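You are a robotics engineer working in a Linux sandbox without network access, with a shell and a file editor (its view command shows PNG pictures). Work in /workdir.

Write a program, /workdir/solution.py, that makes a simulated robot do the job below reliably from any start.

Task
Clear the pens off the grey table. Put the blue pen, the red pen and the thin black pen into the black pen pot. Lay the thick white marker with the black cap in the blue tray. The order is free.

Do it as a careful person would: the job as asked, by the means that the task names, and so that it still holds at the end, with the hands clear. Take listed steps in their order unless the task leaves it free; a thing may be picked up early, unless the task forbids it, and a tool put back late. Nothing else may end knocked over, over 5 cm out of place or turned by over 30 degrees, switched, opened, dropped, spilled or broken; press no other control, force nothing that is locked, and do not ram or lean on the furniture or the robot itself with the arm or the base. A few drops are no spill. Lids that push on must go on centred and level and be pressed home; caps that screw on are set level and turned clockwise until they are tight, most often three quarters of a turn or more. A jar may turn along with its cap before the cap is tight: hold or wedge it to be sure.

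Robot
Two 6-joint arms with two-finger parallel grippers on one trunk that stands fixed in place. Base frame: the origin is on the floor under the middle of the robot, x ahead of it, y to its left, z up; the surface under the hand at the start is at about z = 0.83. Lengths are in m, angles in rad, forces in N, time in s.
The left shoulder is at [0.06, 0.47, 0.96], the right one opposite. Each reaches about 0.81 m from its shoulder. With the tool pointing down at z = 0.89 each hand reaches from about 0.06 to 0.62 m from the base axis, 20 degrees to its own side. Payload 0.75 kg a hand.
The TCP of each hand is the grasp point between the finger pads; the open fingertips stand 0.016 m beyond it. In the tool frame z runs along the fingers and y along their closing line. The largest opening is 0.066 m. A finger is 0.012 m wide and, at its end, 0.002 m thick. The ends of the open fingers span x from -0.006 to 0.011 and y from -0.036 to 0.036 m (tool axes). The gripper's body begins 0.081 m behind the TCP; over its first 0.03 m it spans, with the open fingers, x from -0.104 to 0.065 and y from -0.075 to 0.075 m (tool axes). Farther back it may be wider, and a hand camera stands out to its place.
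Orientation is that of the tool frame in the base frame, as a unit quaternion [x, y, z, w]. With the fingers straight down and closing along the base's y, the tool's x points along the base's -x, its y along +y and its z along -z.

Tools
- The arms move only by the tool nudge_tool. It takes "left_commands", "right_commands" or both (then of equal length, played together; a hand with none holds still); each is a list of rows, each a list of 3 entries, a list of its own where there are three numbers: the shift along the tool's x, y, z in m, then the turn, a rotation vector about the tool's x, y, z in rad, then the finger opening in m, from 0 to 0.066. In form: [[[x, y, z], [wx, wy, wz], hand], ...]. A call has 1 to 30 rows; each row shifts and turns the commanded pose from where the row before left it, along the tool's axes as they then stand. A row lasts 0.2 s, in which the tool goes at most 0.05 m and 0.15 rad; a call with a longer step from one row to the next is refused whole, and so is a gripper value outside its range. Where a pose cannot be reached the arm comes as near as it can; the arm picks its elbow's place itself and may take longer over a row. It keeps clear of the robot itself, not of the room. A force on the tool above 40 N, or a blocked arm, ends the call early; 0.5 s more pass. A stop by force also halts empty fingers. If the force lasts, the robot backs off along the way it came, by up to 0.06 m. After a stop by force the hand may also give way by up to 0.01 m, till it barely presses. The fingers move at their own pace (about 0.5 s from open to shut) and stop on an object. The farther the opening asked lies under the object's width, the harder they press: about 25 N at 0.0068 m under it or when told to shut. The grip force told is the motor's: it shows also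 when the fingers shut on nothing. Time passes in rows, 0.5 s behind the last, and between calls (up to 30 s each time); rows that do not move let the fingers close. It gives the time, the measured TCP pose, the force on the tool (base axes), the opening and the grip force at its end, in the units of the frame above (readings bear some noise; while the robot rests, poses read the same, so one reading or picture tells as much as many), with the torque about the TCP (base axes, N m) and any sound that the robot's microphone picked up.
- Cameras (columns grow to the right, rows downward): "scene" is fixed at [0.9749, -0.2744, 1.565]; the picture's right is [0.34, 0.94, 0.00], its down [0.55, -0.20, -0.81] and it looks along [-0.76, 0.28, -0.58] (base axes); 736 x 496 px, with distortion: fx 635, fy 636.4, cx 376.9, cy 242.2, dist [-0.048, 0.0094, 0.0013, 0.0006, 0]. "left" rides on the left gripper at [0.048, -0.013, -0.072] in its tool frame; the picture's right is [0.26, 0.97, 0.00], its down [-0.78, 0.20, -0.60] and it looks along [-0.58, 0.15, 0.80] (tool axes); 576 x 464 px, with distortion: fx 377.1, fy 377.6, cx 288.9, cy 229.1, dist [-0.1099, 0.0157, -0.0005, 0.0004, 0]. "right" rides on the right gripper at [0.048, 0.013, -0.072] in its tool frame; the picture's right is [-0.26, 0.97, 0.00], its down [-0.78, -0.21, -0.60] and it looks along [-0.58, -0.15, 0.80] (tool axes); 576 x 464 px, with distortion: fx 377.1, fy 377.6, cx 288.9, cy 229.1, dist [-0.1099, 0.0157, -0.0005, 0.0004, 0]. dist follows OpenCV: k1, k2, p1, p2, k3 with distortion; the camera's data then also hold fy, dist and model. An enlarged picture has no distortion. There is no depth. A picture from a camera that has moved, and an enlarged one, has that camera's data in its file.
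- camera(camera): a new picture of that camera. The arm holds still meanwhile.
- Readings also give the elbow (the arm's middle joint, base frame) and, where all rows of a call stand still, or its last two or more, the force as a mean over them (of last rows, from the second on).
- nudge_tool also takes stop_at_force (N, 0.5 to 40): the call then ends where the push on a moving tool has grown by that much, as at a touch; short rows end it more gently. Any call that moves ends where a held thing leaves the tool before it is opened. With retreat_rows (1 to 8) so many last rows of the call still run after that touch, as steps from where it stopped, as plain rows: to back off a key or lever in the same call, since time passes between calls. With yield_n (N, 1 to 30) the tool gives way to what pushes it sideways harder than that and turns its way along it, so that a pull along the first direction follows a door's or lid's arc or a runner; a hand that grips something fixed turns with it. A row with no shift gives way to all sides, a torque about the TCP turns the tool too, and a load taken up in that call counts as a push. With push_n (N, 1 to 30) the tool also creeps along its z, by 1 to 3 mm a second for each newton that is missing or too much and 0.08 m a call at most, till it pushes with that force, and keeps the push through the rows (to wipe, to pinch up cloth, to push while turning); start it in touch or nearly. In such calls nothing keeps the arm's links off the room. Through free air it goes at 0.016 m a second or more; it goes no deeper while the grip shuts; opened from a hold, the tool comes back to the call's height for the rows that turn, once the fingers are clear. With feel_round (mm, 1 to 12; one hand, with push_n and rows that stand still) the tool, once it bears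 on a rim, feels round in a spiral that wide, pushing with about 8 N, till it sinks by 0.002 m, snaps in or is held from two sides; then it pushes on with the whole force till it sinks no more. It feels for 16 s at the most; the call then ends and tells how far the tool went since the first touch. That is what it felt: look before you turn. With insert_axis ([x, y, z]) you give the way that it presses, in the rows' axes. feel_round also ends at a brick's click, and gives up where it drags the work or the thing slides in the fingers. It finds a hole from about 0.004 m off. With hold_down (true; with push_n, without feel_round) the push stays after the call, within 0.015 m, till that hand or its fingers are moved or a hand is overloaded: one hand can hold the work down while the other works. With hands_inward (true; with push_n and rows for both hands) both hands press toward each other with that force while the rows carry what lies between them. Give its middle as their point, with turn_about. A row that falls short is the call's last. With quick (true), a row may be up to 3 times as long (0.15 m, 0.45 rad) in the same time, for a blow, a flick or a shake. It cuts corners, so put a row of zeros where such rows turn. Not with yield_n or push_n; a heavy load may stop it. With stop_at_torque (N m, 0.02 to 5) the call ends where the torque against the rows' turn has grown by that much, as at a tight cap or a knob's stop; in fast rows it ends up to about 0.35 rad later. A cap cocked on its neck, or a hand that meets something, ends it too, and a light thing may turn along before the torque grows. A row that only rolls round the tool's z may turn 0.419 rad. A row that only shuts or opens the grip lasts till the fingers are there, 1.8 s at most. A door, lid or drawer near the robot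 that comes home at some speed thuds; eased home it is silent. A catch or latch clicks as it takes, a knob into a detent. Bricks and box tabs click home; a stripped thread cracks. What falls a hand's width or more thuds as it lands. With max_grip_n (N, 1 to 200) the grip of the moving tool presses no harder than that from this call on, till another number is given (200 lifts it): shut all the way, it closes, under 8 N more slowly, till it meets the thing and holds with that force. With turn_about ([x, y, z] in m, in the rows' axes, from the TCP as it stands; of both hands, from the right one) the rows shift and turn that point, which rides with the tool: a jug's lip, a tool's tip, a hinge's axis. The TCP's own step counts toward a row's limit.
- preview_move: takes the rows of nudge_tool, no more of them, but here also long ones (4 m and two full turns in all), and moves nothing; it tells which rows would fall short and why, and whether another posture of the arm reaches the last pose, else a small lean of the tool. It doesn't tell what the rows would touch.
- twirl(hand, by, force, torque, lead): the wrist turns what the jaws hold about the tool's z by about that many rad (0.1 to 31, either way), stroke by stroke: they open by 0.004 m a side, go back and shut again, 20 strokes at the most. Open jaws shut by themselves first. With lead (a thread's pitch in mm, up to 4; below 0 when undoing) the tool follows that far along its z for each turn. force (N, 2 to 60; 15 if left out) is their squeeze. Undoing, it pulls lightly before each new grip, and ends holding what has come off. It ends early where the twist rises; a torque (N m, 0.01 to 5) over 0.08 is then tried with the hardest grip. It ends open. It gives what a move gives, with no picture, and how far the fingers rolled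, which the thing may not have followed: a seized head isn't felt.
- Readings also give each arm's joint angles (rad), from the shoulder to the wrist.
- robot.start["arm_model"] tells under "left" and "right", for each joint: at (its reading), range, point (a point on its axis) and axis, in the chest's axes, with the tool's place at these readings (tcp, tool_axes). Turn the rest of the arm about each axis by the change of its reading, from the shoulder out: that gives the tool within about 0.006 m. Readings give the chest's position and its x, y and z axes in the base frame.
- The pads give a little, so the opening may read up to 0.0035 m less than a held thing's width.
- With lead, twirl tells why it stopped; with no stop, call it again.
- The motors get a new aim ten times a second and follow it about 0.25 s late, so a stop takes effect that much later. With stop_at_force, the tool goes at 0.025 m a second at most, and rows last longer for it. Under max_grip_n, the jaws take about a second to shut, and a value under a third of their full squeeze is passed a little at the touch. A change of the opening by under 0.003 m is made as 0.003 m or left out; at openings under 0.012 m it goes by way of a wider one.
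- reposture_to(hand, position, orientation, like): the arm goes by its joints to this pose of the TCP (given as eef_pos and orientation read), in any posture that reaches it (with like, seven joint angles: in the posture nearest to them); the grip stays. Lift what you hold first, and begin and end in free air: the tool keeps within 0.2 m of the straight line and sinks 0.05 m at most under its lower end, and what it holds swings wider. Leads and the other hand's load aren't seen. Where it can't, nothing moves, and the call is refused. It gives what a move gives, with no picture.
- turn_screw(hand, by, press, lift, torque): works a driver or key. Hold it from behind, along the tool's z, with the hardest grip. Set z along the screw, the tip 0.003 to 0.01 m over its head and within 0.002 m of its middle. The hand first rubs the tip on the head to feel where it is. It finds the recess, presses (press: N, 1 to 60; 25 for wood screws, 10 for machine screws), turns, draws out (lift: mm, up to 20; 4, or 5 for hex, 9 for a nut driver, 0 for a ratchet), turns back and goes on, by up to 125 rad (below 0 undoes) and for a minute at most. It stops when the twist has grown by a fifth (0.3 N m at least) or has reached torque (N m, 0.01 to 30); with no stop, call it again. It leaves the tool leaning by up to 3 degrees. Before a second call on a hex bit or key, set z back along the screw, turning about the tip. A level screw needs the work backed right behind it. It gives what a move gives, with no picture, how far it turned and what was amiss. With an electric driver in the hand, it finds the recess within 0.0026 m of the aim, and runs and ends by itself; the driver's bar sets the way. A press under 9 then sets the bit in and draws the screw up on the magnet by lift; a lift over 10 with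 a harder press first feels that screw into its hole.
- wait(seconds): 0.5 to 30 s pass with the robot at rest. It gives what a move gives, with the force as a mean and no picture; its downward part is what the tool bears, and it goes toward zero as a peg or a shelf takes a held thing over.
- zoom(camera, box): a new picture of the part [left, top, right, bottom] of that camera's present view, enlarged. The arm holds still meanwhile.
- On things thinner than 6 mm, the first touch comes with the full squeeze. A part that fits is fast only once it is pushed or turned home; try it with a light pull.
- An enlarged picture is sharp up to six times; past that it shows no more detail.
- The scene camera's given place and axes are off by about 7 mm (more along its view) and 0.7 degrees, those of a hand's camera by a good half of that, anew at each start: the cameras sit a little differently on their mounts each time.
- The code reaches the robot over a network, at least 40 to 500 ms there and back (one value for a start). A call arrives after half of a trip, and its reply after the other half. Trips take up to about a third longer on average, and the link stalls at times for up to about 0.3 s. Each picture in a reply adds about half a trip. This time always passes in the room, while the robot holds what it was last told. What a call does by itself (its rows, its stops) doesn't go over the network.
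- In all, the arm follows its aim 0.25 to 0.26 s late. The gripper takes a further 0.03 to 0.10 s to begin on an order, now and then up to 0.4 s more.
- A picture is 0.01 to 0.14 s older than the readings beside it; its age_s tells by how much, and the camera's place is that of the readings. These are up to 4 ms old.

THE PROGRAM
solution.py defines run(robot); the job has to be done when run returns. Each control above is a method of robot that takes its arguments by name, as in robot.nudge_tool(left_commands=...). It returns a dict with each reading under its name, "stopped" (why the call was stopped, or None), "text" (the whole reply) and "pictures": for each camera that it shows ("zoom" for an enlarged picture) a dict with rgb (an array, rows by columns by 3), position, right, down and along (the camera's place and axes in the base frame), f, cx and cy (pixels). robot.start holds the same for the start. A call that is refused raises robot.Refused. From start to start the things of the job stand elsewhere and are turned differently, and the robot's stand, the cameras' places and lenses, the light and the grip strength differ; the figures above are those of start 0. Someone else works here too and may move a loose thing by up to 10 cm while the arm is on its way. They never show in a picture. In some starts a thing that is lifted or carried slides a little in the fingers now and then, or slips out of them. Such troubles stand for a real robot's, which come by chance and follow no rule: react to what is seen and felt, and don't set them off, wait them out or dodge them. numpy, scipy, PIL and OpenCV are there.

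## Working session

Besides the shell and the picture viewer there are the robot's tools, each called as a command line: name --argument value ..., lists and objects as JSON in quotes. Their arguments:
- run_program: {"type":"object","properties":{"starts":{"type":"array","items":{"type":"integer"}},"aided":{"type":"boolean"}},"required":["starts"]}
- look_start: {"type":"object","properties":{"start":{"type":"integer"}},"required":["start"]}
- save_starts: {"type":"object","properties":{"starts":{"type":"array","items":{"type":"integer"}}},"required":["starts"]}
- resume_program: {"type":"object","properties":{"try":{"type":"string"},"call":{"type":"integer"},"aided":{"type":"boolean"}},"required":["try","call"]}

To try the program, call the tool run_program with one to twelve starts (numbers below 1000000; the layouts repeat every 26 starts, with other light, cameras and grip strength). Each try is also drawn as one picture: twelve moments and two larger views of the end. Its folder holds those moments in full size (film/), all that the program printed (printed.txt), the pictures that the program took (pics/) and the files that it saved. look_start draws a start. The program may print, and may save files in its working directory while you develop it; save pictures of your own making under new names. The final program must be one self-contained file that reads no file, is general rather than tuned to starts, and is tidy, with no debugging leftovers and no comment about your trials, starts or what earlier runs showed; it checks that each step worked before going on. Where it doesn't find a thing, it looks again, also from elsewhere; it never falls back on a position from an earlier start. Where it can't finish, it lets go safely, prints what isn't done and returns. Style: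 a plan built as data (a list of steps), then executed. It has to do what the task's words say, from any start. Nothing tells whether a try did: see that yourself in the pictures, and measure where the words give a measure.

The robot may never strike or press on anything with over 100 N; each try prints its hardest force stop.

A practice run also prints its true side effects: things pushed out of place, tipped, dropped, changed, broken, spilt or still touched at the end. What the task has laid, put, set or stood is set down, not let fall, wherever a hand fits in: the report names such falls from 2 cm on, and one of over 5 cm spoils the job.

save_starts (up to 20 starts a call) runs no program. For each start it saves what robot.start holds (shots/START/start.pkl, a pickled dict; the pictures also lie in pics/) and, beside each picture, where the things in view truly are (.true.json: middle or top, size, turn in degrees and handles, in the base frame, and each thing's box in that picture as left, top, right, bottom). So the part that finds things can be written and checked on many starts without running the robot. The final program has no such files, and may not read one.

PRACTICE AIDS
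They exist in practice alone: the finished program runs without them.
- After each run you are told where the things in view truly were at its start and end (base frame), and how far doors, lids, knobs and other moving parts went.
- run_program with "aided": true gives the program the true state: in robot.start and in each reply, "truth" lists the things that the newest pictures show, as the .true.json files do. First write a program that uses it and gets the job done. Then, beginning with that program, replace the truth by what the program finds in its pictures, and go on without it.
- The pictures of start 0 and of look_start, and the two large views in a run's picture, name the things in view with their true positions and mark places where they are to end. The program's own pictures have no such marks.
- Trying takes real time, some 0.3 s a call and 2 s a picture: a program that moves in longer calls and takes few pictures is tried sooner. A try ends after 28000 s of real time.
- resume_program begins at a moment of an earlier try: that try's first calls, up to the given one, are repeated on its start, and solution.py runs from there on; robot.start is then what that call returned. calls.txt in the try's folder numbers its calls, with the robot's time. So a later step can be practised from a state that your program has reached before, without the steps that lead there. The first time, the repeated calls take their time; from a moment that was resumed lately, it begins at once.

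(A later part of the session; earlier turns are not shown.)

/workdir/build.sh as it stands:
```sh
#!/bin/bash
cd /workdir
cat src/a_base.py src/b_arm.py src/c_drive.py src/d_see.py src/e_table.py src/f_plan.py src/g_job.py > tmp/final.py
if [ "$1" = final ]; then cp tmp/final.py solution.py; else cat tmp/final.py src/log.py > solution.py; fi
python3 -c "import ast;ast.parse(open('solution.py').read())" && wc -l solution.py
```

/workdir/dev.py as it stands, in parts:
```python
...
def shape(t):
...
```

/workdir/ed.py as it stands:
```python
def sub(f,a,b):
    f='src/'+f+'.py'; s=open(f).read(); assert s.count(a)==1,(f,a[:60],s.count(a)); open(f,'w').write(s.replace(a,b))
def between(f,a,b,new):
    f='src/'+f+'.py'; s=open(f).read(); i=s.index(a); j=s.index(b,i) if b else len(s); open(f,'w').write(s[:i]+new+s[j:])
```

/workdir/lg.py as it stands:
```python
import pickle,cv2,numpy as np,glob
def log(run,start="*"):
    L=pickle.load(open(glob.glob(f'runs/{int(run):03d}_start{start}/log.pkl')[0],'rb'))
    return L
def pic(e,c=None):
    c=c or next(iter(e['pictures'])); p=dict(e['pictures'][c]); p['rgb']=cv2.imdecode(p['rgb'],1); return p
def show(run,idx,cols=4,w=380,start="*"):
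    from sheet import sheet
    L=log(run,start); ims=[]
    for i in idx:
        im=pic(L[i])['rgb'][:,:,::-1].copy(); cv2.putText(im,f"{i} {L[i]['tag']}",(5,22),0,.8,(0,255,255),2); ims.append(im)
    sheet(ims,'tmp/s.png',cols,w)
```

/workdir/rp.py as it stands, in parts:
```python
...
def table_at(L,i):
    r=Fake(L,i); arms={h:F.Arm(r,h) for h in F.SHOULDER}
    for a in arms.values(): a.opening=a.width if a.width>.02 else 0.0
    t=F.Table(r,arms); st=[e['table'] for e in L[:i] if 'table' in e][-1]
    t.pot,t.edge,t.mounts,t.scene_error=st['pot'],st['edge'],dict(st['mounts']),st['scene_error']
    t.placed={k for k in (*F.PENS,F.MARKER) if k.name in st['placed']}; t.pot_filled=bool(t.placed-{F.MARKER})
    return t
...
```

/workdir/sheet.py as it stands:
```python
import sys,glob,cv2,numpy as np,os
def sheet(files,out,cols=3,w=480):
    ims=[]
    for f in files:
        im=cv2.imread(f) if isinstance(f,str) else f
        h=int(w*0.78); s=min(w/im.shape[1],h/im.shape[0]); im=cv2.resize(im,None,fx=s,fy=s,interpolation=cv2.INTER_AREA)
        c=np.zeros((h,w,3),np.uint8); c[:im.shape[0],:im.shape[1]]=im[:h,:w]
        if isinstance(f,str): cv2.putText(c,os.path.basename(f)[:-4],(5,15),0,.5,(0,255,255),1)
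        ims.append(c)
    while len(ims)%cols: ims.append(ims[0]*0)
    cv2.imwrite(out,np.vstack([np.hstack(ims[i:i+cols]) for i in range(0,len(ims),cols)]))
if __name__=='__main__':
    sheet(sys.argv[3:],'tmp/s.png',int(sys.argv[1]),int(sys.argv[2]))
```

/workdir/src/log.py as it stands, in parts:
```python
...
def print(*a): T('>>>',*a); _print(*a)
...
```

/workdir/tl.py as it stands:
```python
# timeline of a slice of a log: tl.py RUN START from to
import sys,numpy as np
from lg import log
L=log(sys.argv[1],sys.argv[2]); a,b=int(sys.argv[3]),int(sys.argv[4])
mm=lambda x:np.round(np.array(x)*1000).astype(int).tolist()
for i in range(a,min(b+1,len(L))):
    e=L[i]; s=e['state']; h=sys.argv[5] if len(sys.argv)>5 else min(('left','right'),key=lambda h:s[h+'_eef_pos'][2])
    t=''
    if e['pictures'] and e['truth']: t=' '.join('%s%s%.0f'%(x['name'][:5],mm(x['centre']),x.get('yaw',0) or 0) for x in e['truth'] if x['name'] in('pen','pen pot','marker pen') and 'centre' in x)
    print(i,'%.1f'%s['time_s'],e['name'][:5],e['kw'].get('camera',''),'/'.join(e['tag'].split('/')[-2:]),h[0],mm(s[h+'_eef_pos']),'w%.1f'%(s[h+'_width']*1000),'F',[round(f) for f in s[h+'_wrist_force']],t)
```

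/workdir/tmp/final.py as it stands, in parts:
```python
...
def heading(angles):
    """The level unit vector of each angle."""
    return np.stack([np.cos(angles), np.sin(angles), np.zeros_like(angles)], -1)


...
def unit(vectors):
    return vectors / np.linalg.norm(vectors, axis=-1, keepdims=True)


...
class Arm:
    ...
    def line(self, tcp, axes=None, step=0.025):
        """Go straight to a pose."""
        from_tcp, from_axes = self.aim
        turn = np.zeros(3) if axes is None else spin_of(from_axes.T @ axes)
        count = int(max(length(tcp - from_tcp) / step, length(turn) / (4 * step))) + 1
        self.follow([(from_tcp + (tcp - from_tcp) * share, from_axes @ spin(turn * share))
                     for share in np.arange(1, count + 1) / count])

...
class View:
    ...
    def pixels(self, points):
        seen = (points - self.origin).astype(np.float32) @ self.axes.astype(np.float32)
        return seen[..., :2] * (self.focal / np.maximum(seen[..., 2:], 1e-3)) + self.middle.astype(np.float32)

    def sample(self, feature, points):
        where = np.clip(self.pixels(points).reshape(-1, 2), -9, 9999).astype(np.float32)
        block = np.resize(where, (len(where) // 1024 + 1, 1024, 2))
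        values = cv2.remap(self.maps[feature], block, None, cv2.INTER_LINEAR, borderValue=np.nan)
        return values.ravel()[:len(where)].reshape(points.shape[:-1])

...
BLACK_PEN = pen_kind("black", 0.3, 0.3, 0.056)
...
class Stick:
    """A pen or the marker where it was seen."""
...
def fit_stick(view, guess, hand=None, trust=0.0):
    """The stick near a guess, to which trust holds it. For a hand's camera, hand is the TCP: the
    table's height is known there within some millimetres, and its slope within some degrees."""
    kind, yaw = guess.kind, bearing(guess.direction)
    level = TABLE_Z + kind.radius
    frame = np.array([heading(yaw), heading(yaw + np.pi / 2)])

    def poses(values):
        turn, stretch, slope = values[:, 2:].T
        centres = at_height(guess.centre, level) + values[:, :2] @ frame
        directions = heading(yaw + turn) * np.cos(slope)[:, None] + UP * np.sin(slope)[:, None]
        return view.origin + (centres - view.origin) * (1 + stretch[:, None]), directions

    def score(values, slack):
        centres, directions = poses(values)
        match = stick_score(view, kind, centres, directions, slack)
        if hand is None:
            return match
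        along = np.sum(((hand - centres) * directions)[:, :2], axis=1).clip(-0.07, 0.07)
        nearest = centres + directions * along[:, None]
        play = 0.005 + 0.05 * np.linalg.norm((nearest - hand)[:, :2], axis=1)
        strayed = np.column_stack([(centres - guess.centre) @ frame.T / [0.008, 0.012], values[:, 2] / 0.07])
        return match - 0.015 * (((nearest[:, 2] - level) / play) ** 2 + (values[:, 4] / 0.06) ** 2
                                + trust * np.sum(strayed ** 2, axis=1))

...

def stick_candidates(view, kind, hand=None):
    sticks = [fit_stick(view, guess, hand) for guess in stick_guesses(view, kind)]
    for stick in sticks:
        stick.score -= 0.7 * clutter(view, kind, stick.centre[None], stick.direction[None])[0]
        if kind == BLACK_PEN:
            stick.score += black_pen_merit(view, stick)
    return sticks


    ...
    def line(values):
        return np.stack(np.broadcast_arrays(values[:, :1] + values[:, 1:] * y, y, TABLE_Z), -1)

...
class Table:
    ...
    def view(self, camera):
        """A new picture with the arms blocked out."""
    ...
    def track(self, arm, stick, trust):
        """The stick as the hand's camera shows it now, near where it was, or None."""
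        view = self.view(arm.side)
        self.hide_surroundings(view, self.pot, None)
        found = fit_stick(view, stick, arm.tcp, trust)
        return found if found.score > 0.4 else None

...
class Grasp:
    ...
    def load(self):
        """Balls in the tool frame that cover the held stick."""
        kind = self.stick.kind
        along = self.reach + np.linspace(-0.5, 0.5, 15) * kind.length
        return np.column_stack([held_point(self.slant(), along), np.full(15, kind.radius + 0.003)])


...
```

```bash
cd /workdir; ls runs | awk -F_ '{print $1}' | sort | uniq -c | tr '\n' ' '; echo; grep -l "left the tool" runs/*/trace.txt runs/*/printed.txt 2>/dev/null | xargs -n1 dirname | sort -u; grep -h "swung" runs/*/trace.txt | wc -l; grep -c "swung" runs/*/trace.txt | grep -v ":0"; cat > sl.py <<'E'
import glob,pickle,numpy as np,sys
mm=lambda x:np.round(np.array(x)*1000).astype(int).tolist()
tot=0;n=0;carry=0
for d in sorted(glob.glob('runs/*/log.pkl')):
    if int(d[5:8])<int(sys.argv[1]): continue
    L=pickle.load(open(d,'rb'))
    if not isinstance(L[0],dict) or 'tag' not in L[0]: continue
    n+=1
    t0=None
    for i,e in enumerate(L):
        s=e['state']
        for h in('left','right'):
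            w=s[h+'_width']; pw=L[i-1]['state'][h+'_width'] if i else 1
            if e['tag'].endswith('take') and pw>0.018 and 0.005<w<0.0175 and e['name']=='nudge_tool': t0=s['time_s']; hh=h; w0=w; tot+=1
        if 'left the tool' in e['text']:
            nxt=next((x for x in L[i:] if x['truth'] and x['kw'].get('camera')=='scene'),None)
            print(d[5:-8],i,e['tag'].split('/')[-2:],'t since grip %.1f'%(s['time_s']-t0),'w0 %.1f'%(w0*1000),mm(s[hh+'_eef_pos']),[mm(x['centre']) for x in nxt['truth'] if x['name'] in('pen','marker pen') and 'centre' in x] if nxt else '')
print(n,'runs',tot,'grips')
E
python3 sl.py 8
```

```text
      1 003       1 004       1 005       1 006       4 007       2 008       4 009       6 010       6 011       6 012       5 013      12 014       6 018      12 019 
runs/007_start23
runs/010_start7
runs/010_start8
runs/011_start17
runs/012_start18
runs/012_start20
runs/012_start23
runs/014_start31
runs/014_start36
runs/019_start104
runs/019_start105
runs/019_start109
runs/019_start114
6
runs/014_start36/trace.txt:1
runs/018_start26/trace.txt:2
runs/019_start104/trace.txt:3
010_start7 180 ['pot_pen', 'take'] t since grip 2.0 w0 10.4 [313, 363, 926] [[348, 149, 893], [352, 399, 836], [352, 162, 892], [506, -209, 843]]
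010_start7 204 ['pot_pen', 'take'] t since grip 2.0 w0 8.3 [393, 437, 924] [[348, 149, 893], [348, 407, 836], [352, 162, 892], [506, -209, 843]]
010_start8 127 ['stand_in_pot', 'travel'] t since grip 3.7 w0 8.5 [441, -25, 955] [[329, 76, 892], [440, 330, 835], [465, -18, 834], [378, -341, 843]]
011_start17 27 ['pot_pen', 'take'] t since grip 2.0 w0 8.4 [232, 173, 930] [[246, 157, 835], [431, 266, 835], [233, -155, 835], [388, -80, 839]]
011_start17 113 ['stand_in_pot', 'travel'] t since grip 5.1 w0 10.9 [338, -61, 1017] [[246, 157, 835], [425, 15, 902], [374, -96, 848], [388, -80, 839]]
011_start17 220 ['pot_pen', 'take'] t since grip 2.0 w0 8.4 [282, -63, 915] [[409, 37, 891], [431, 31, 902], [317, -80, 836], [386, -49, 838]]
012_start18 65 ['pot_pen', 'take'] t since grip 2.2 w0 7.7 [450, -180, 912] [[447, 344, 835], [516, 247, 835], [441, -127, 835], [488, -312, 843]]
012_start20 186 ['pot_pen', 'take'] t since grip 2.3 w0 8.3 [500, -155, 912] [[484, 64, 893], [489, 75, 892], [529, -161, 835], [360, -315, 843]]
012_start20 209 ['stand_in_pot', 'travel'] t since grip 3.8 w0 8.3 [488, -128, 939] [[484, 64, 893], [489, 75, 892], [491, -148, 835], [360, -315, 843]]
012_start23 87 ['stand_in_pot', 'travel'] t since grip 11.0 w0 11.1 [345, 88, 1149] [[451, 140, 851], [321, 98, 893], [418, -102, 835], [342, -20, 839]]
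014_start31 35 ['set_down', 'feel_down'] t since grip 11.2 w0 15.7 [357, -369, 869] [[321, 260, 835], [303, 144, 835], [380, -55, 835], [342, -350, 843]]
014_start36 137 ['stand_in_pot', 'travel'] t since grip 4.7 w0 10.9 [354, 69, 1051] [[403, 120, 836], [428, 252, 835], [332, -3, 894], [346, -445, 843]]
019_start104 103 ['recover', 'travel'] t since grip 79.3 w0 8.8 [249, 281, 948] [[128, 155, 838], [420, 293, 835], [394, -3, 835], [304, -312, 843]]
019_start105 32 ['pot_pen', 'take'] t since grip 2.1 w0 8.1 [342, -3, 912] [[347, 418, 835], [421, 293, 835], [362, -30, 835], [278, -102, 839]]
019_start105 112 ['stand_in_pot', 'travel'] t since grip 3.8 w0 10.8 [348, 314, 973] [[355, 369, 836], [267, 142, 893], [362, -30, 835], [278, -102, 839]]
019_start109 229 ['lower_pen', 'ease_off'] t since grip 43.3 w0 10.4 [445, 110, 965] [[440, 129, 895], [458, 119, 901], [428, 110, 892], [349, -373, 843]]
019_start114 30 ['lay_in_tray', 'travel'] t since grip 3.9 w0 15.5 [385, -353, 983] [[311, 128, 835], [428, 252, 835], [461, -5, 835], [418, -281, 849]]
019_start114 116 ['stand_in_pot', 'travel'] t since grip 5.2 w0 10.9 [215, -16, 1115] [[323, -97, 4], [428, 252, 835], [356, 1, 899], [418, -281, 849]]
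59 runs 263 grips
```

```bash
cd /workdir; for r in runs/013* runs/014* runs/018* runs/019*; do grep -B6 "not between" $r/trace.txt | grep -v "let_go\|set_fingers [1-9]\|^--" | sed "s|^|${r#runs/} |" | cut -c1-170; done
```

```text
014_start30 [107 165.1] track blac [348, 47, 836] 173 0.73 moved [-12, 2, 5] reach 47 aside -1 below 31
014_start30 [116 174.0] feel_down dz -2.5 lag 14.3 F [-2.4, 0.1, 14.1]
014_start30 [123 179.7] track blac [346, 44, 831] 173 0.67 moved [-2, -3, -5] reach 39 aside -2 below 1
014_start30 [124 181.3] set_fingers 0 -> 3.1 F [-3.3, -14.1, -0.4]
014_start30 [125 182.4] >>> Could not put the black pen into the pen pot: the black pen is not between the fingers.
018_start1034 [188 282.3] track blac [480, 342, 835] 94 0.66 moved [-11, 7, 6] reach 52 aside -10 below 24
018_start1034 [198 290.6] feel_down dz -6.9 lag 9.7 F [-2.9, 3.6, 12.7]
018_start1034 [203 293.8] track blac [480, 338, 832] 93 0.64 moved [0, -4, -3] reach 46 aside 1 below -3
018_start1034 [204 295.1] set_fingers 0 -> 3.0 F [-2.3, 0.5, -0.4]
018_start1034 [205 296.1] >>> Could not put the black pen into the pen pot: the black pen is not between the fingers.
018_start1034 [216 320.6] track blac [485, 322, 837] -84 0.74 moved [-2, -2, -3] reach 58 aside 1 below 24
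018_start1034 [222 325.7] feel_down dz 7.6 lag -2.9 F [15.2, -10.9, 5.5]
018_start1034 [224 326.5] track blac [484, 321, 837] -84 0.72 moved [0, -1, 0] reach 40 aside 3 below 8
018_start1034 [225 327.8] set_fingers 0 -> 0.0 F [8.4, -4.6, 1.7]
018_start1034 [226 328.8] >>> Could not put the black pen into the pen pot: the black pen is not between the fingers.
018_start27 [115 152.9] track blac [403, 314, 839] 103 0.54 moved [-1, 1, -2] reach 58 aside -3 below 31
018_start27 [122 158.7] feel_down dz -2.8 lag 8.5 F [-2.1, 5.7, 17.5]
018_start27 [126 161.0] track blac [405, 316, 836] 103 0.47 moved [2, 2, -3] reach 40 aside 2 below 0
018_start27 [127 162.2] set_fingers 0 -> 0.0 F [2.5, -0.1, -1.4]
018_start27 [128 163.2] >>> Could not put the black pen into the pen pot: the black pen is not between the fingers.
019_start104 [891 1452.5] track red  [407, -3, 838] 34 0.84 moved [2, -1, 0] reach 58 aside -7 below 24
019_start104 [897 1457.8] feel_down dz 3.2 lag -0.6 F [1.8, -8.0, 10.4]
019_start104 [901 1460.5] track red  [408, -3, 838] 33 0.82 moved [0, 0, 0] reach 43 aside 3 below 4
019_start104 [902 1461.8] set_fingers 0 -> 8.8 F [0.1, -1.1, 2.4]
019_start104 [904 1464.3] >>> Could not put the red pen into the pen pot: the red pen is not between the fingers.
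019_start107 [ 54  84.4] track red  [458, -147, 836] -22 0.84 moved [12, -11, -4] reach 35 aside 2 below 39
019_start107 [ 59  88.6] feel_down dz 8.7 lag 16.7 F [1.0, 1.0, 16.8]
019_start107 [ 66  93.3] track LOST
019_start107 [ 67  94.6] set_fingers 0 -> 0.0 F [4.9, 2.4, 0.8]
019_start107 [ 68  95.6] >>> Could not put the red pen into the pen pot: the red pen is not between the fingers.
019_start108 [106 159.4] track blac [344, 45, 837] 173 0.79 moved [-15, 2, 6] reach 44 aside -5 below 26
019_start108 [116 168.4] feel_down dz -3.7 lag 10.6 F [-2.4, 4.0, 11.4]
019_start108 [122 172.8] track blac [343, 42, 832] 173 0.77 moved [-1, -3, -5] reach 42 aside -2 below 0
019_start108 [123 174.3] set_fingers 0 -> 3.4 F [0.1, 3.4, -0.3]
019_start108 [124 175.3] >>> Could not put the black pen into the pen pot: the black pen is not between the fingers.
```

```bash
cd /workdir; python3 tl.py 19 108 104 128; python3 tl.py 19 107 52 72;  python3 - <<'E'
from lg import *
from sheet import sheet
ims=[]
for r,s,idx in((19,108,(106,122)),(14,30,(107,123)),(18,1034,(188,203)),(19,107,(54,66)),(18,27,(115,126))):
    L=log(r,s)
    for i in idx:
        im=pic(L[i])['rgb'][:,:,::-1].copy(); im=(255*(im/255.)**0.6).astype(np.uint8); cv2.putText(im,f"{s} {i}",(5,22),0,.8,(0,255,255),2); ims.append(im)
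sheet(ims,'tmp/s.png',4,470)
E
```

```text
104 158.1 nudge  straddle/travel r [263, 58, 921] w39.6 F [-2, -26, -1] 
105 159.4 nudge  take/straddle r [297, 56, 875] w39.6 F [0, 3, 5] 
106 159.4 camer right straddle/track r [297, 56, 875] w39.6 F [0, 3, 5] pen[381, 214, 835]88 pen p[331, -90, 878]170 pen[377, 42, 835]-5 pen[338, -88, 893]161 marke[356, -412, 843]6
107 160.6 nudge  take/straddle r [297, 50, 859] w39.6 F [1, 9, 2] 
108 161.5 nudge  take/straddle r [297, 49, 858] w39.6 F [0, -2, 3] 
109 162.4 nudge  straddle/feel_down r [298, 50, 858] w39.6 F [0, 2, 6] 
110 163.2 nudge  straddle/feel_down r [298, 50, 856] w39.6 F [-2, -2, 5] 
111 164.1 nudge  straddle/feel_down r [299, 51, 853] w39.6 F [-1, 0, 5] 
112 164.9 nudge  straddle/feel_down r [299, 51, 851] w39.6 F [0, 4, 6] 
113 165.8 nudge  straddle/feel_down r [299, 50, 847] w39.6 F [0, 0, 5] 
114 166.7 nudge  straddle/feel_down r [299, 50, 845] w39.6 F [-1, 4, 6] 
115 167.5 nudge  straddle/feel_down r [299, 50, 845] w39.1 F [-1, 6, 10] 
116 168.4 nudge  straddle/feel_down r [299, 51, 845] w38.6 F [-2, 4, 11] 
117 169.3 nudge  straddle/ease_off r [299, 50, 845] w38.6 F [-1, 11, 11] 
118 170.1 nudge  straddle/ease_off r [299, 50, 845] w38.6 F [-2, 8, 9] 
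119 171.0 nudge  straddle/ease_off r [299, 50, 845] w38.8 F [-1, 6, 7] 
120 172.0 nudge  straddle/ease_off r [299, 50, 845] w39.6 F [-2, -4, 2] 
121 172.8 nudge  straddle/ease_off r [299, 50, 845] w40.2 F [-2, -7, -1] 
122 172.8 camer right straddle/track r [299, 50, 845] w40.2 F [-2, -7, -1] pen[381, 214, 835]88 pen p[331, -90, 878]170 pen[377, 42, 835]-5 pen[338, -88, 893]161 marke[356, -412, 843]6
123 174.3 nudge  pot_pen/take r [299, 49, 845] w3.4 F [0, 3, 0] 
124 175.3 nudge  still_holding/let_go r [298, 46, 845] w39.3 F [-4, -8, 4] 
125 177.3 nudge  recover/clear_hands r [300, 50, 1007] w40.3 F [-4, -18, -9] 
126 182.4 nudge  park/travel l [281, 492, 1118] w65.9 F [3, 1, 1] 
127 182.4 camer scene search/survey l [281, 492, 1118] w65.9 F [3, 1, 1] pen[381, 214, 835]88 pen p[331, -90, 878]170 pen[377, 42, 835]-5 pen[338, -88, 893]161 marke[356, -412, 843]6
128 189.3 nudge  point_camera/travel l [356, 295, 954] w65.9 F [3, 0, 6] 
52 83.2 nudge  straddle/travel r [503, -178, 934] w39.6 F [13, 5, 4] 
53 84.4 nudge  take/straddle r [491, -161, 886] w39.6 F [6, 1, 5] 
54 84.4 camer right straddle/track r [491, -161, 886] w39.6 F [6, 1, 5] pen[295, 290, 835]-88 pen p[437, -50, 878]-1 pen[311, 95, 835]-127 pen[471, -155, 835]-21 marke[471, -340, 843]13
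55 85.5 nudge  take/straddle r [494, -162, 864] w39.6 F [4, 2, 5] 
56 86.3 nudge  take/straddle r [495, -163, 856] w39.3 F [5, 5, 7] 
57 87.0 nudge  straddle/feel_down r [496, -163, 855] w39.3 F [-3, 0, 10] 
58 87.8 nudge  straddle/feel_down r [496, -163, 855] w39.6 F [-3, -1, 12] 
59 88.6 nudge  straddle/feel_down r [496, -163, 855] w39.9 F [1, 1, 17] 
60 89.4 nudge  straddle/ease_off r [496, -163, 855] w39.9 F [-5, -3, 13] 
61 90.2 nudge  straddle/ease_off r [496, -163, 855] w39.6 F [-10, -3, 8] 
62 91.0 nudge  straddle/ease_off r [496, -163, 854] w39.6 F [1, 1, 9] 
63 91.8 nudge  straddle/ease_off r [496, -163, 854] w39.3 F [-2, 1, 4] 
64 92.6 nudge  straddle/ease_off r [496, -163, 854] w39.0 F [-5, -1, 2] 
65 93.3 nudge  straddle/ease_off r [494, -165, 854] w39.3 F [5, 3, 0] 
66 93.3 camer right straddle/track r [494, -165, 854] w39.3 F [5, 3, 0] pen[295, 290, 835]-88 pen p[437, -50, 878]-1 pen[311, 95, 835]-127 pen[499, -192, 835]-21 marke[471, -340, 843]13
67 94.6 nudge  pot_pen/take r [494, -166, 854] w0.0 F [5, 2, 1] 
68 95.6 nudge  still_holding/let_go r [495, -165, 855] w39.6 F [3, 2, 1] 
69 97.5 nudge  recover/clear_hands r [495, -167, 1001] w39.9 F [-7, -3, -9] 
70 103.0 nudge  park/travel r [283, -493, 1118] w39.9 F [10, 0, 6] 
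71 103.0 camer scene search/survey r [283, -493, 1118] w39.9 F [10, 0, 6] pen[295, 290, 835]-88 pen p[437, -50, 878]-1 pen[311, 95, 835]-127 pen[497, -194, 835]-20 marke[471, -340, 843]13
72 112.5 nudge  point_camera/travel r [246, 46, 955] w66.0 F [-6, -20, -3] 
```

View /workdir/tmp/s.png

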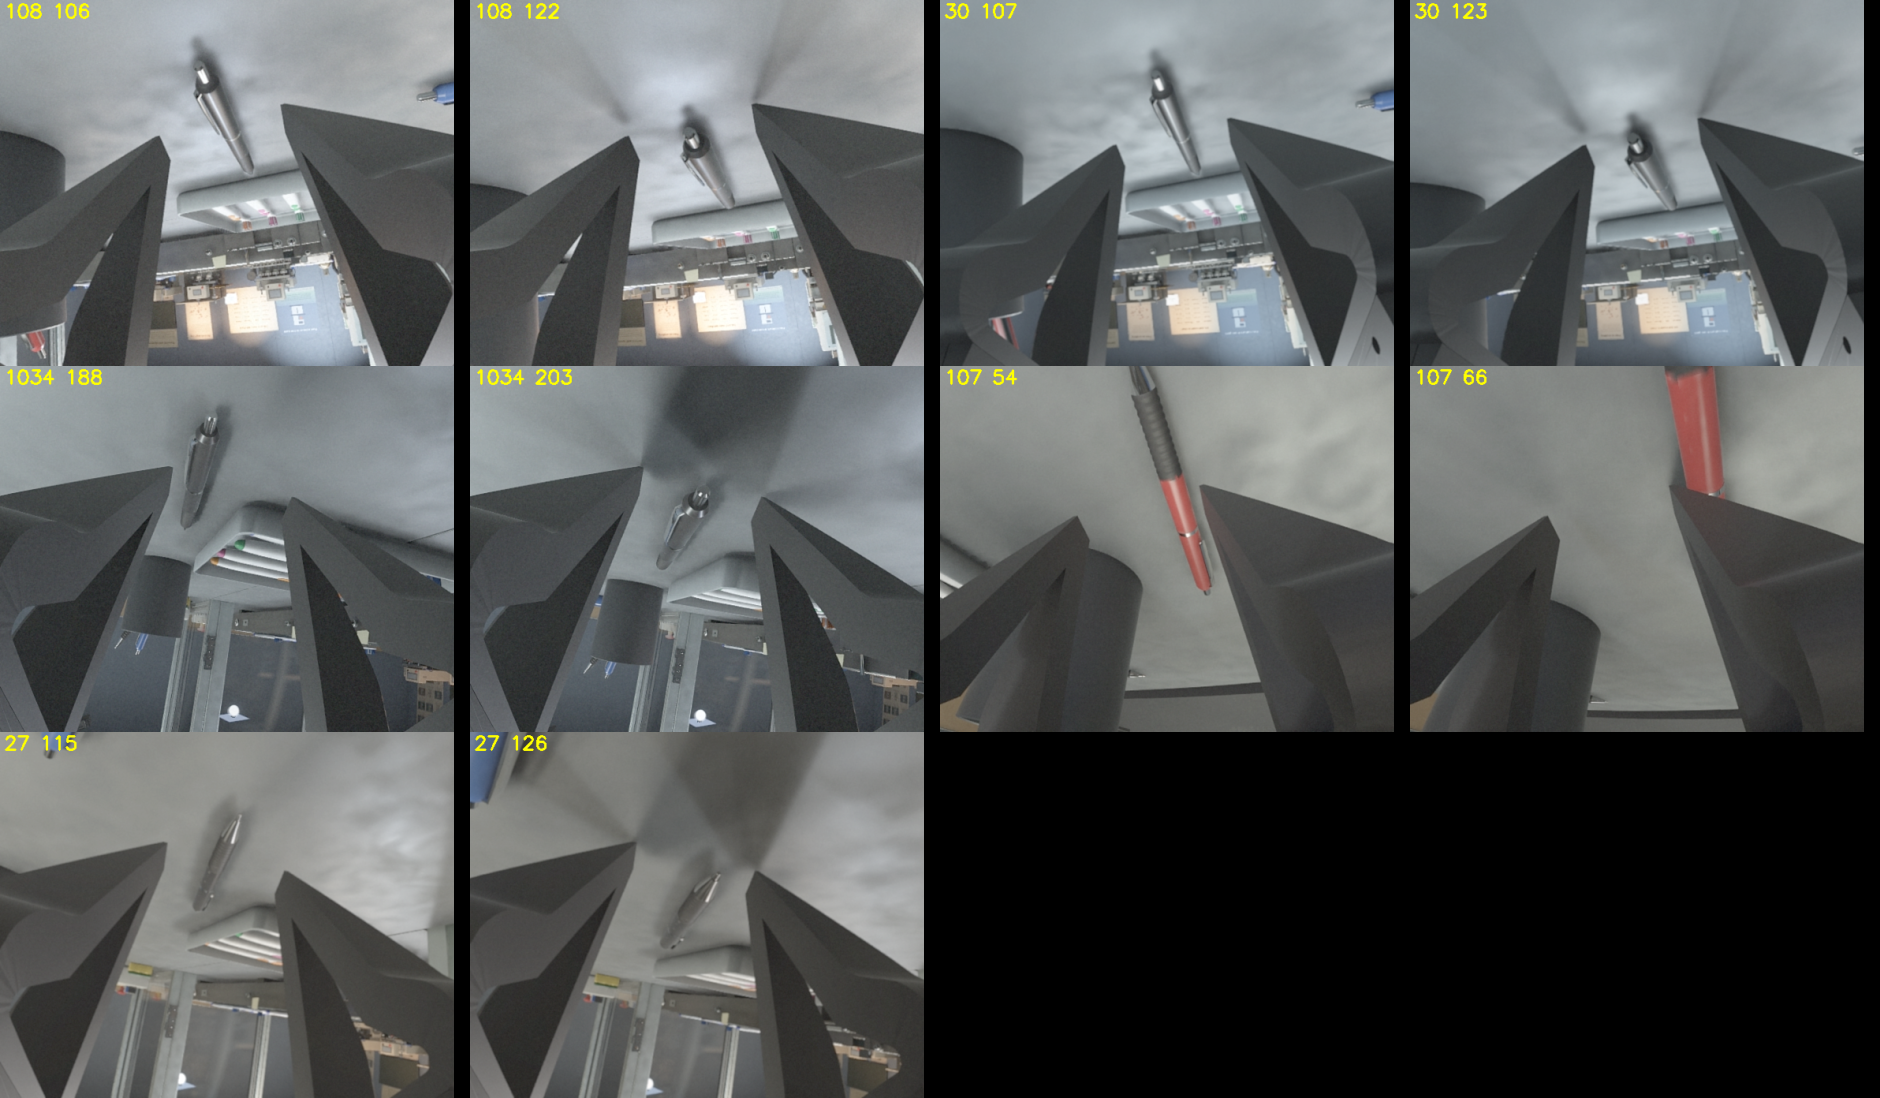

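```bash
cd /workdir; cat rp.py; python3 - <<'E'
from lg import *
L=log(19,108); e=L[106]; print(e['truth'][2]); print(e['prior']); print(e['table'].keys())
E
```

```text
import sys,glob,pickle,re,numpy as np,cv2,importlib
sys.path.insert(0,'tmp'); import final as F
from lg import pic
mm=lambda x:np.round(np.array(x)*1000).astype(int).tolist()
class Fake:
    def __init__(s,L,i):
        s.L=L; s.i=i; s.start={**L[i]['state'],'pictures':{'scene':pic(L[0],'scene')}}
    def camera(s,camera,**k):
        e=s.L[s.i]; s.i+=1; return {'pictures':{c:pic(e,c) for c in e['pictures']}}
    zoom=camera
def table_at(L,i):
    r=Fake(L,i); arms={h:F.Arm(r,h) for h in F.SHOULDER}
    for a in arms.values(): a.opening=a.width if a.width>.02 else 0.0
    t=F.Table(r,arms); st=[e['table'] for e in L[:i] if 'table' in e][-1]
    t.pot,t.edge,t.mounts,t.scene_error=st['pot'],st['edge'],dict(st['mounts']),st['scene_error']
    t.placed={k for k in (*F.PENS,F.MARKER) if k.name in st['placed']}; t.pot_filled=bool(t.placed-{F.MARKER})
    return t
def hovers(runs):
    for d in sorted(sum([glob.glob(f'runs/{int(r):03d}_*') for r in runs],[])):
        L=pickle.load(open(d+'/log.pkl','rb'))
        for l in open(d+'/trace.txt').read().split('\n'):
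            m=re.search(r'choose_grasp (\w+) .* tilt (\d+)',l)
            if m: h,tilt=m[1],int(m[2])
            m=re.search(r'track (\w+) .* reach (-?\d+)',l)
            if m: kind,reach=m[1],int(m[2])
            m=re.match(r'\[ *(\d+).*fit_hanging_pen (\d)',l)
            if m:
                i=int(m[1]); a=i-1 if L[i]['name']=='zoom' else i
                b=max(j for j in range(a) if L[j]['name']=='camera')
                s=L[i]['state']; p=np.array(s[h+'_eef_pos']); A=F.Rotation.from_quat(s[h+'_orientation']).as_matrix()
                T=[t for x in L[a:i+1] for t in (x['truth'] or []) if t['name']=='pen' and t['centre'][2]>.97]
                P=[t for x in L[a:i+1] for t in (x['truth'] or []) if t['name']=='pen pot']
                if not T: continue
                t=T[0]; y,e=np.radians([t['yaw'],t['tilt']]); c=np.array(t['centre'])
                ds=[np.array([sx*np.cos(y)*np.cos(e),sx*np.sin(y)*np.cos(e),-abs(np.sin(e))]) for sx in(1,-1)]
                dd=max(ds,key=lambda q:q@(c-p-A@F.PINCH))
                yield dict(name='%s/%d'%(d[5:].replace('_start','s'),i),L=L,before=b,after=a,hand=h,obs=L[a]['kw']['camera'],tilt=np.radians(tilt),reach=reach/1e3,kind=kind,tcp=p,axes=A,tip=c+dd*.071,down=dd,pot=F.at_height(P[0]['centre'],.83))
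if __name__=='__main__':
    for H in hovers(sys.argv[1:]):
        t=table_at(H['L'],H['after']); V=t.pot_views(H['obs']); P=[F.fit_pot(v,t.pot) for v in V]
        print(H['name'],H['kind'],'est-true',mm(t.pot-H['pot']),'fits-true',[None if p is None else mm(p-H['pot']) for p in P])
{'name': 'pen', 'centre': [0.377, 0.042, 0.835], 'size': [0.142, 0.012, 0.01], 'yaw': -5.0, 'tilt': 0, 'foot_top_z': [0.83, 0.84]}
('black pen', array([0.35857244, 0.04332934, 0.83098062]), array([-0.98918381,  0.1418839 ,  0.03720689]))
dict_keys(['pot', 'edge', 'tray', 'sticks', 'placed', 'mounts', 'scene_error'])
```

```bash
cd /workdir; cat > tk.py <<'E'
"""dataset of track views; evaluation of the along-axis error"""
import sys,glob,pickle,os,numpy as np
from rp import *
def build():
    D=[]
    for d in sorted(glob.glob('runs/01[2-9]_*')+glob.glob('runs/02*')):
        if not os.path.exists(d+'/log.pkl'): continue
        L=pickle.load(open(d+'/log.pkl','rb'))
        for i,e in enumerate(L):
            if 'prior' not in e or not e['truth']: continue
            name,c,dr=e['prior']; T=[t for t in e['truth'] if t['name'] in('pen','marker pen')]
            t=min(T,key=lambda t:np.linalg.norm(np.array(t['centre'])-c))
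            if np.linalg.norm(np.array(t['centre'])-c)>0.05 or 'start104' in d and i>300: continue
            second='ease_off' in L[i-1]['tag']
            D.append(dict(id='%s/%d'%(d[5:].replace('_start','s'),i),kind=name,prior=(c,dr),second=second,truth=t,L=[L[0],dict(table=e['table']),e]))
    pickle.dump(D,open('tmp/tk.pkl','wb'))
def load(): return pickle.load(open('tmp/tk.pkl','rb'))
def setup(x):
    t=table_at(x['L'],2); h=x['L'][2]['kw']['camera']; kind={k.name:k for k in(*F.PENS,F.MARKER)}[x['kind']]
    return t,t.arms[h],F.Stick(kind,*x['prior'])
def errs(x,arm,r):
    a=F.heading(np.radians(x['truth']['yaw'])); s=np.sign(a@-arm.axes[:,0]); o=r.centre-x['truth']['centre']
    return o@a*s*1000,o@np.cross(F.UP,a*s)*1000,r.direction@a>0
if __name__=='__main__':
    if 'build' in sys.argv: build()
    R={}; prev=None
    for x in load():
        if 'black' in sys.argv and x['kind']!='black pen': continue
        t,arm,s=setup(x)
        if x['second'] and prev is not None and prev[0].split('/')[0]==x['id'].split('/')[0] and prev[1] and prev[1].kind==s.kind: s=prev[1]
        r=t.track(arm,s,4.0 if x['second'] else 1.0); prev=(x['id'],r)
        if r is None: print(x['id'],'lost'); continue
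        e=errs(x,arm,r); R.setdefault((x['kind'],x['second']),[]).append((*e,r.score))
        if abs(e[0])>14 and x['second']: print(x['id'],x['kind'],'%.0f %.0f %d prior %.0f score %.2f'%(*e,errs(x,arm,F.Stick(s.kind,*x['prior']))[0],r.score))
    for k,v in sorted(R.items()):
        v=np.array(v); print(k,len(v),'along mean %.1f sd %.1f min %.0f max %.0f'%(v[:,0].mean(),v[:,0].std(),v[:,0].min(),v[:,0].max()),'aside sd %.1f'%v[:,1].std(),'same dir %.2f'%v[:,2].mean(),'score min %.2f mean %.2f'%(v[:,3].min(),v[:,3].mean()))
E
time python3 tk.py build
```

```text
012s19/24 lost
012s19/117 black pen -14 7 1 prior -11 score 0.62
012s19/175 red pen 14 3 1 prior 15 score 0.81
012s21/89 black pen -17 11 0 prior -20 score 0.79
012s23/9 lost
014s28/66 black pen 14 -1 0 prior 16 score 0.90
014s30/123 black pen -30 -1 0 prior -30 score 0.75
014s30/206 black pen -18 -19 0 prior -14 score 0.58
014s31/44 lost
014s31/225 lost
014s33/116 lost
018s1034/203 black pen -20 -5 0 prior -24 score 0.64
018s1047/146 black pen -19 8 1 prior -15 score 0.83
018s27/126 black pen -26 -10 1 prior -24 score 0.47
019s107/89 black pen -17 -20 0 prior -15 score 0.71
019s108/122 black pen -34 -3 0 prior -33 score 0.77
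019s109/174 lost
019s113/58 black pen -15 -6 1 prior -16 score 0.69
('black pen', False) 46 along mean -4.8 sd 11.2 min -33 max 12 aside sd 7.2 same dir 0.67 score min 0.54 mean 0.78
('black pen', True) 44 along mean -5.4 sd 11.5 min -34 max 14 aside sd 7.8 same dir 0.66 score min 0.47 mean 0.75
('blue pen', False) 45 along mean 2.6 sd 5.2 min -5 max 20 aside sd 6.5 same dir 1.00 score min 0.50 mean 0.75
('blue pen', True) 44 along mean 2.1 sd 4.5 min -4 max 13 aside sd 5.9 same dir 1.00 score min 0.46 mean 0.73
('marker', False) 45 along mean -0.5 sd 4.7 min -9 max 12 aside sd 4.1 same dir 1.00 score min 0.55 mean 0.68
('marker', True) 45 along mean 0.2 sd 4.3 min -6 max 13 aside sd 3.5 same dir 1.00 score min 0.54 mean 0.68
('red pen', False) 47 along mean 1.0 sd 6.1 min -10 max 15 aside sd 7.9 same dir 1.00 score min 0.56 mean 0.81
('red pen', True) 46 along mean 1.1 sd 5.4 min -8 max 14 aside sd 7.8 same dir 1.00 score min 0.62 mean 0.79
real	1m5.390s
user	1m4.834s
sys	0m2.387s
```

```bash
cd /workdir; cat > tk2.py <<'E'
from tk import *
from sheet import sheet
ims=[]
for x in load():
    if x['kind']!='black pen' or x['second']!=(sys.argv[1]=='2'): continue
    t,arm,s=setup(x); r=t.track(arm,s,4.0 if x['second'] else 1.0)
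    if r is None: continue
    t,arm,s=setup(x); v=t.view(arm.side); e=errs(x,arm,r)
    im=np.nan_to_num(np.exp(v.colour)-10); im=(255*(im.clip(0,255)/255)**.6).astype(np.uint8)[:,:,::-1].copy()
    ac=F.unit(np.cross(r.direction,r.centre-v.origin))
    for p,c in((-.0625,(0,0,255)),(.021,(0,255,255)),(.056,(0,255,0))):
        for sd in(1,-1):
            a,b=v.pixels(np.array([r.centre+p*r.direction+sd*ac*k for k in(.007,.011)])).astype(int); cv2.line(im,tuple(a),tuple(b),c,2)
    c=v.pixels(np.array([r.centre+k*r.direction for k in(-.07,.07)])).mean(0).astype(int); im=cv2.copyMakeBorder(im,200,200,200,200,0)[c[1]+200-150:c[1]+200+150,c[0]+200-100:c[0]+200+100].copy()
    cv2.putText(im,'%s %.0f'%(x['id'][1:],e[0]),(2,14),0,.55,(0,255,255),2); ims.append((e[0],im))
ims.sort(key=lambda a:a[0]); ims=[i for _,i in ims]
sheet(ims[:18]+ims[18::3],'tmp/s.png',9,210)
E
python3 tk2.py 1
```

```text
(no output)
```

View /workdir/tmp/s.png

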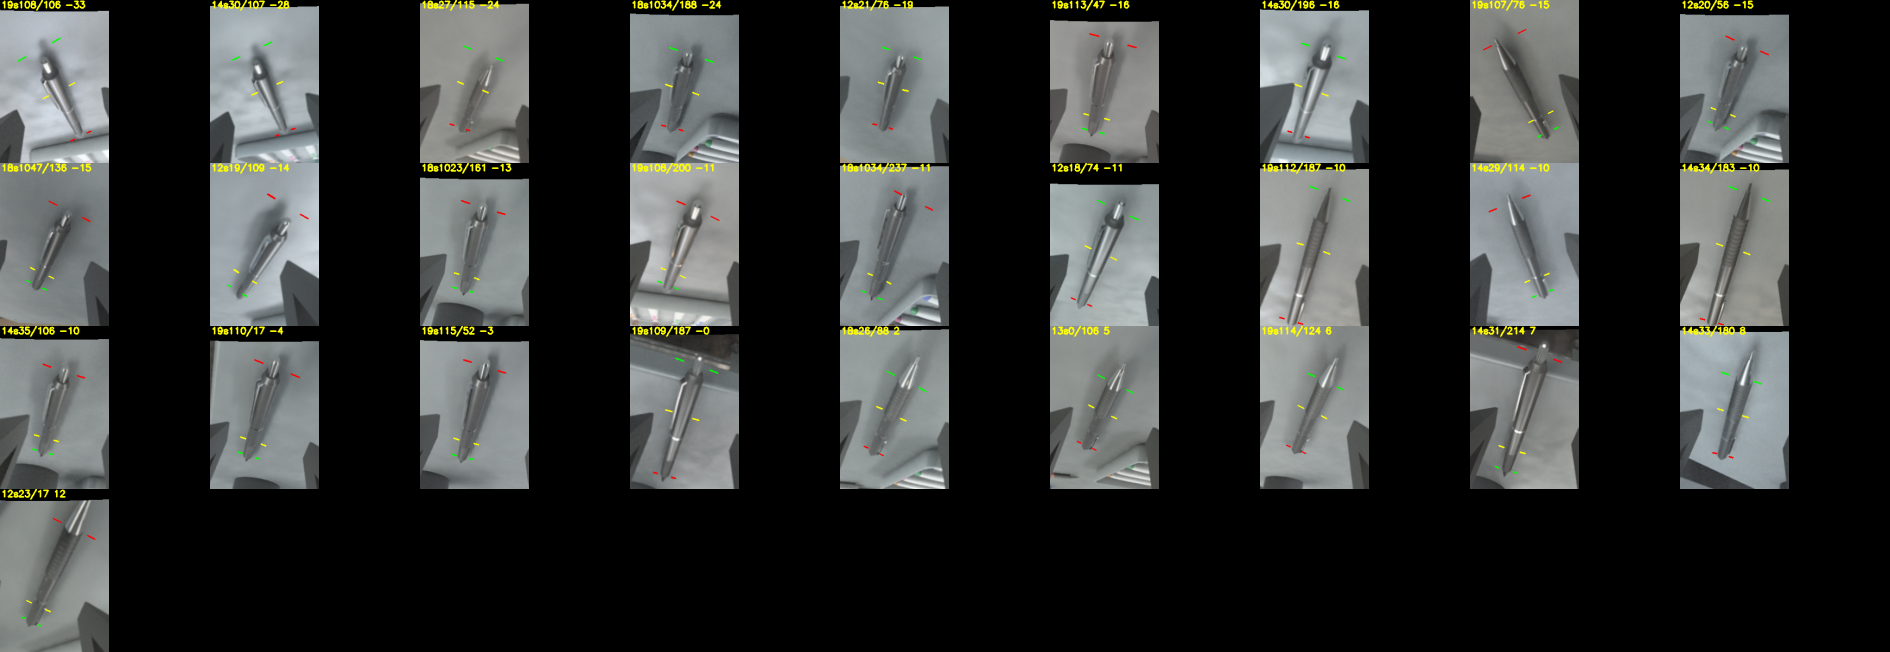

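```bash
cd /workdir; cat > tk3.py <<'E'
from tk import *
if 'fit' in sys.argv:
    out=[]
    for x in load():
        if x['kind']=='marker': continue
        t,arm,s=setup(x); r=t.track(arm,s,4.0 if x['second'] else 1.0)
        if r is not None: out.append((x['id'],r.centre,r.direction))
    pickle.dump(out,open('tmp/tk3.pkl','wb'))
fits={i:(c,d) for i,c,d in pickle.load(open('tmp/tk3.pkl','rb'))}
R={}; rows=[]
for x in load():
    if x['id'] not in fits: continue
    t,arm,s=setup(x); v=t.view(arm.side); r=F.Stick(s.kind,*fits[x['id']])
    shade=cv2.GaussianBlur(v.maps['white'],(0,0),0.8); v.maps['sharp']=np.hypot(*np.gradient(shade))
    near=r.direction*np.sign(r.direction@(v.origin-r.centre)); ac=F.unit(np.cross(near,r.centre-v.origin))
    places=np.arange(0.015,0.11,0.001)
    patch=v.sample('sharp',r.centre+places[:,None,None]*near+np.linspace(-.006,.006,25)[:,None]*ac)
    prof=np.nanmax(np.nan_to_num(patch,nan=-1),1); prof[prof<0]=np.nan
    rows.append((x,errs(x,arm,r)[0],prof))
pickle.dump([(x['id'],x['kind'],x['second'],e,p) for x,e,p in rows],open('tmp/tk4.pkl','wb'))
E
python3 tk3.py fit; python3 - <<'E'
import pickle,numpy as np,cv2
R=pickle.load(open('tmp/tk4.pkl','rb')); ims=[]
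for kind in('black pen','red pen','blue pen'):
  for second in(False,True):
    rows=sorted([r for r in R if r[1]==kind and r[2]==second],key=lambda r:r[3]); im=[]
    for _,_,_,e,p in rows:
        row=np.repeat((np.nan_to_num(p/0.12,nan=0).clip(0,1)*255).astype(np.uint8)[:,None],3,1); row[np.isnan(p)]=(90,0,0)
        k=int(round(71+e-15))
        if 0<=k<95: row[k]=(0,0,255)
        im.append(row)
    im=np.array(im+[np.zeros((95,3),np.uint8)]*(48-len(im))); im=cv2.resize(im,None,fx=3,fy=12,interpolation=0); ims.append(im); ims.append(np.full((im.shape[0],6,3),200,np.uint8))
cv2.imwrite('tmp/s.png',np.hstack(ims))
E
```

```text
(no output)
```

View /workdir/tmp/s.png

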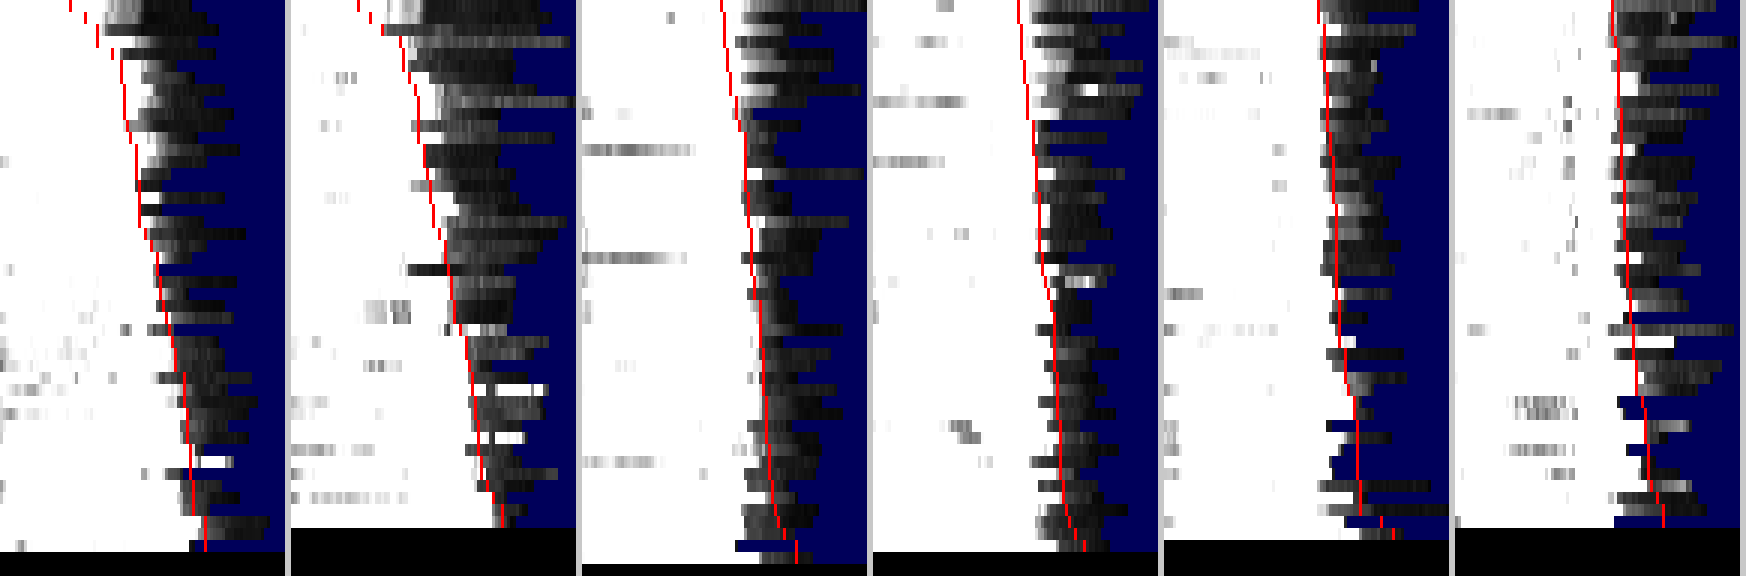

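```bash
cd /workdir; cp -r src tmp/src_v2; python3 - <<'E'
from ed import *
sub('d_see','''def stick_candidates(view''','''def align_near_end(view, stick):
    """The stick slid along itself, till its nearer end lies where its sharp outline ends in a close
    view. The fit by colour alone may take the soft shadow beyond that end for more of the stick."""
    view.maps["sharp"] = np.hypot(*np.gradient(cv2.GaussianBlur(view.maps["white"], (0, 0), 0.8)))
    near = stick.direction * np.sign(stick.direction @ (view.origin - stick.centre))
    across = unit(np.cross(near, stick.centre - view.origin)) * np.linspace(-0.006, 0.006, 25)[:, None]
    shifts = np.arange(-0.036, 0.009, 0.001)
    rungs = stick.centre + (stick.kind.length / 2 + shifts)[:, None, None] * near + across
    sharp = np.fmax.reduce(view.sample("sharp", rungs), axis=1).clip(0.06, 0.14) - 0.1
    shift = shifts[np.argmax(np.cumsum(np.nan_to_num(sharp) - 0.002 * np.sign(shifts)))]
    return Stick(stick.kind, stick.centre + shift * near, stick.direction, stick.score)


def stick_candidates(view''')
sub('e_table','''        return found if found.score > 0.4 else None''','''        if found.score < 0.4:
            return None
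        return align_near_end(view, found) if stick.kind == BLACK_PEN else found''')
E
./build.sh; python3 tk.py black
```

```text
1526 solution.py
013s0/117 black pen 17 2 1 prior 1 score 0.50
014s30/123 black pen -15 0 0 prior -30 score 0.51
014s31/44 lost
014s33/116 lost
019s109/174 lost
019s109/200 lost
('black pen', False) 46 along mean -0.4 sd 5.0 min -12 max 10 aside sd 7.3 same dir 0.67 score min 0.54 mean 0.78
('black pen', True) 44 along mean 0.6 sd 5.5 min -15 max 17 aside sd 8.3 same dir 0.68 score min 0.43 mean 0.72
```

```bash
cd /workdir; python3 - <<'E'
from ed import *
sub('d_see','''    frame = np.array([heading(yaw), heading(yaw + np.pi / 2)])
''','''    frame = np.array([heading(yaw), heading(yaw + np.pi / 2)])
    leeway = [0.02 if kind == BLACK_PEN else 0.008, 0.012]
''')
sub('d_see','''@ frame.T / [0.008, 0.012], values''','''@ frame.T / leeway, values''')
E
./build.sh; python3 tk.py black; grep -n "track" runs/019_start109/trace.txt | tail -4; python3 tl.py 19 109 172 174
```

```text
1527 solution.py
014s30/123 black pen -15 -1 0 prior -30 score 0.64
014s31/44 lost
014s31/225 black pen 17 -8 1 prior 6 score 0.46
014s33/116 lost
019s109/200 lost
('black pen', False) 47 along mean -1.1 sd 5.5 min -14 max 8 aside sd 7.1 same dir 0.66 score min 0.45 mean 0.78
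('black pen', True) 44 along mean -1.0 sd 6.0 min -15 max 17 aside sd 8.1 same dir 0.68 score min 0.46 mean 0.73
40:[128 213.9] track blue [312, 255, 834] -79 0.54 moved [2, -5, 1] reach 48 aside 4 below 0
56:[174 299.5] track LOST
66:[187 332.8] track blac [303, 144, 839] 174 0.82 moved [-9, -7, 5] reach 44 aside -4 below 33
68:[200 347.2] track blac [303, 142, 839] 174 0.82 moved [0, -2, 0] reach 45 aside -7 below 6
172 297.9 nudge  straddle/travel l [218, 159, 918] w40.0 F [1, -13, -3] 
173 299.5 nudge  take/straddle l [251, 154, 879] w40.0 F [-1, -2, 5] 
174 299.5 camer left straddle/track l [251, 154, 879] w40.0 F [-1, -2, 5] pen[445, 120, 894]-179 pen p[439, 111, 878]177 pen[303, 144, 835]-4 pen[432, 106, 892]-157 marke[349, -373, 843]24
```

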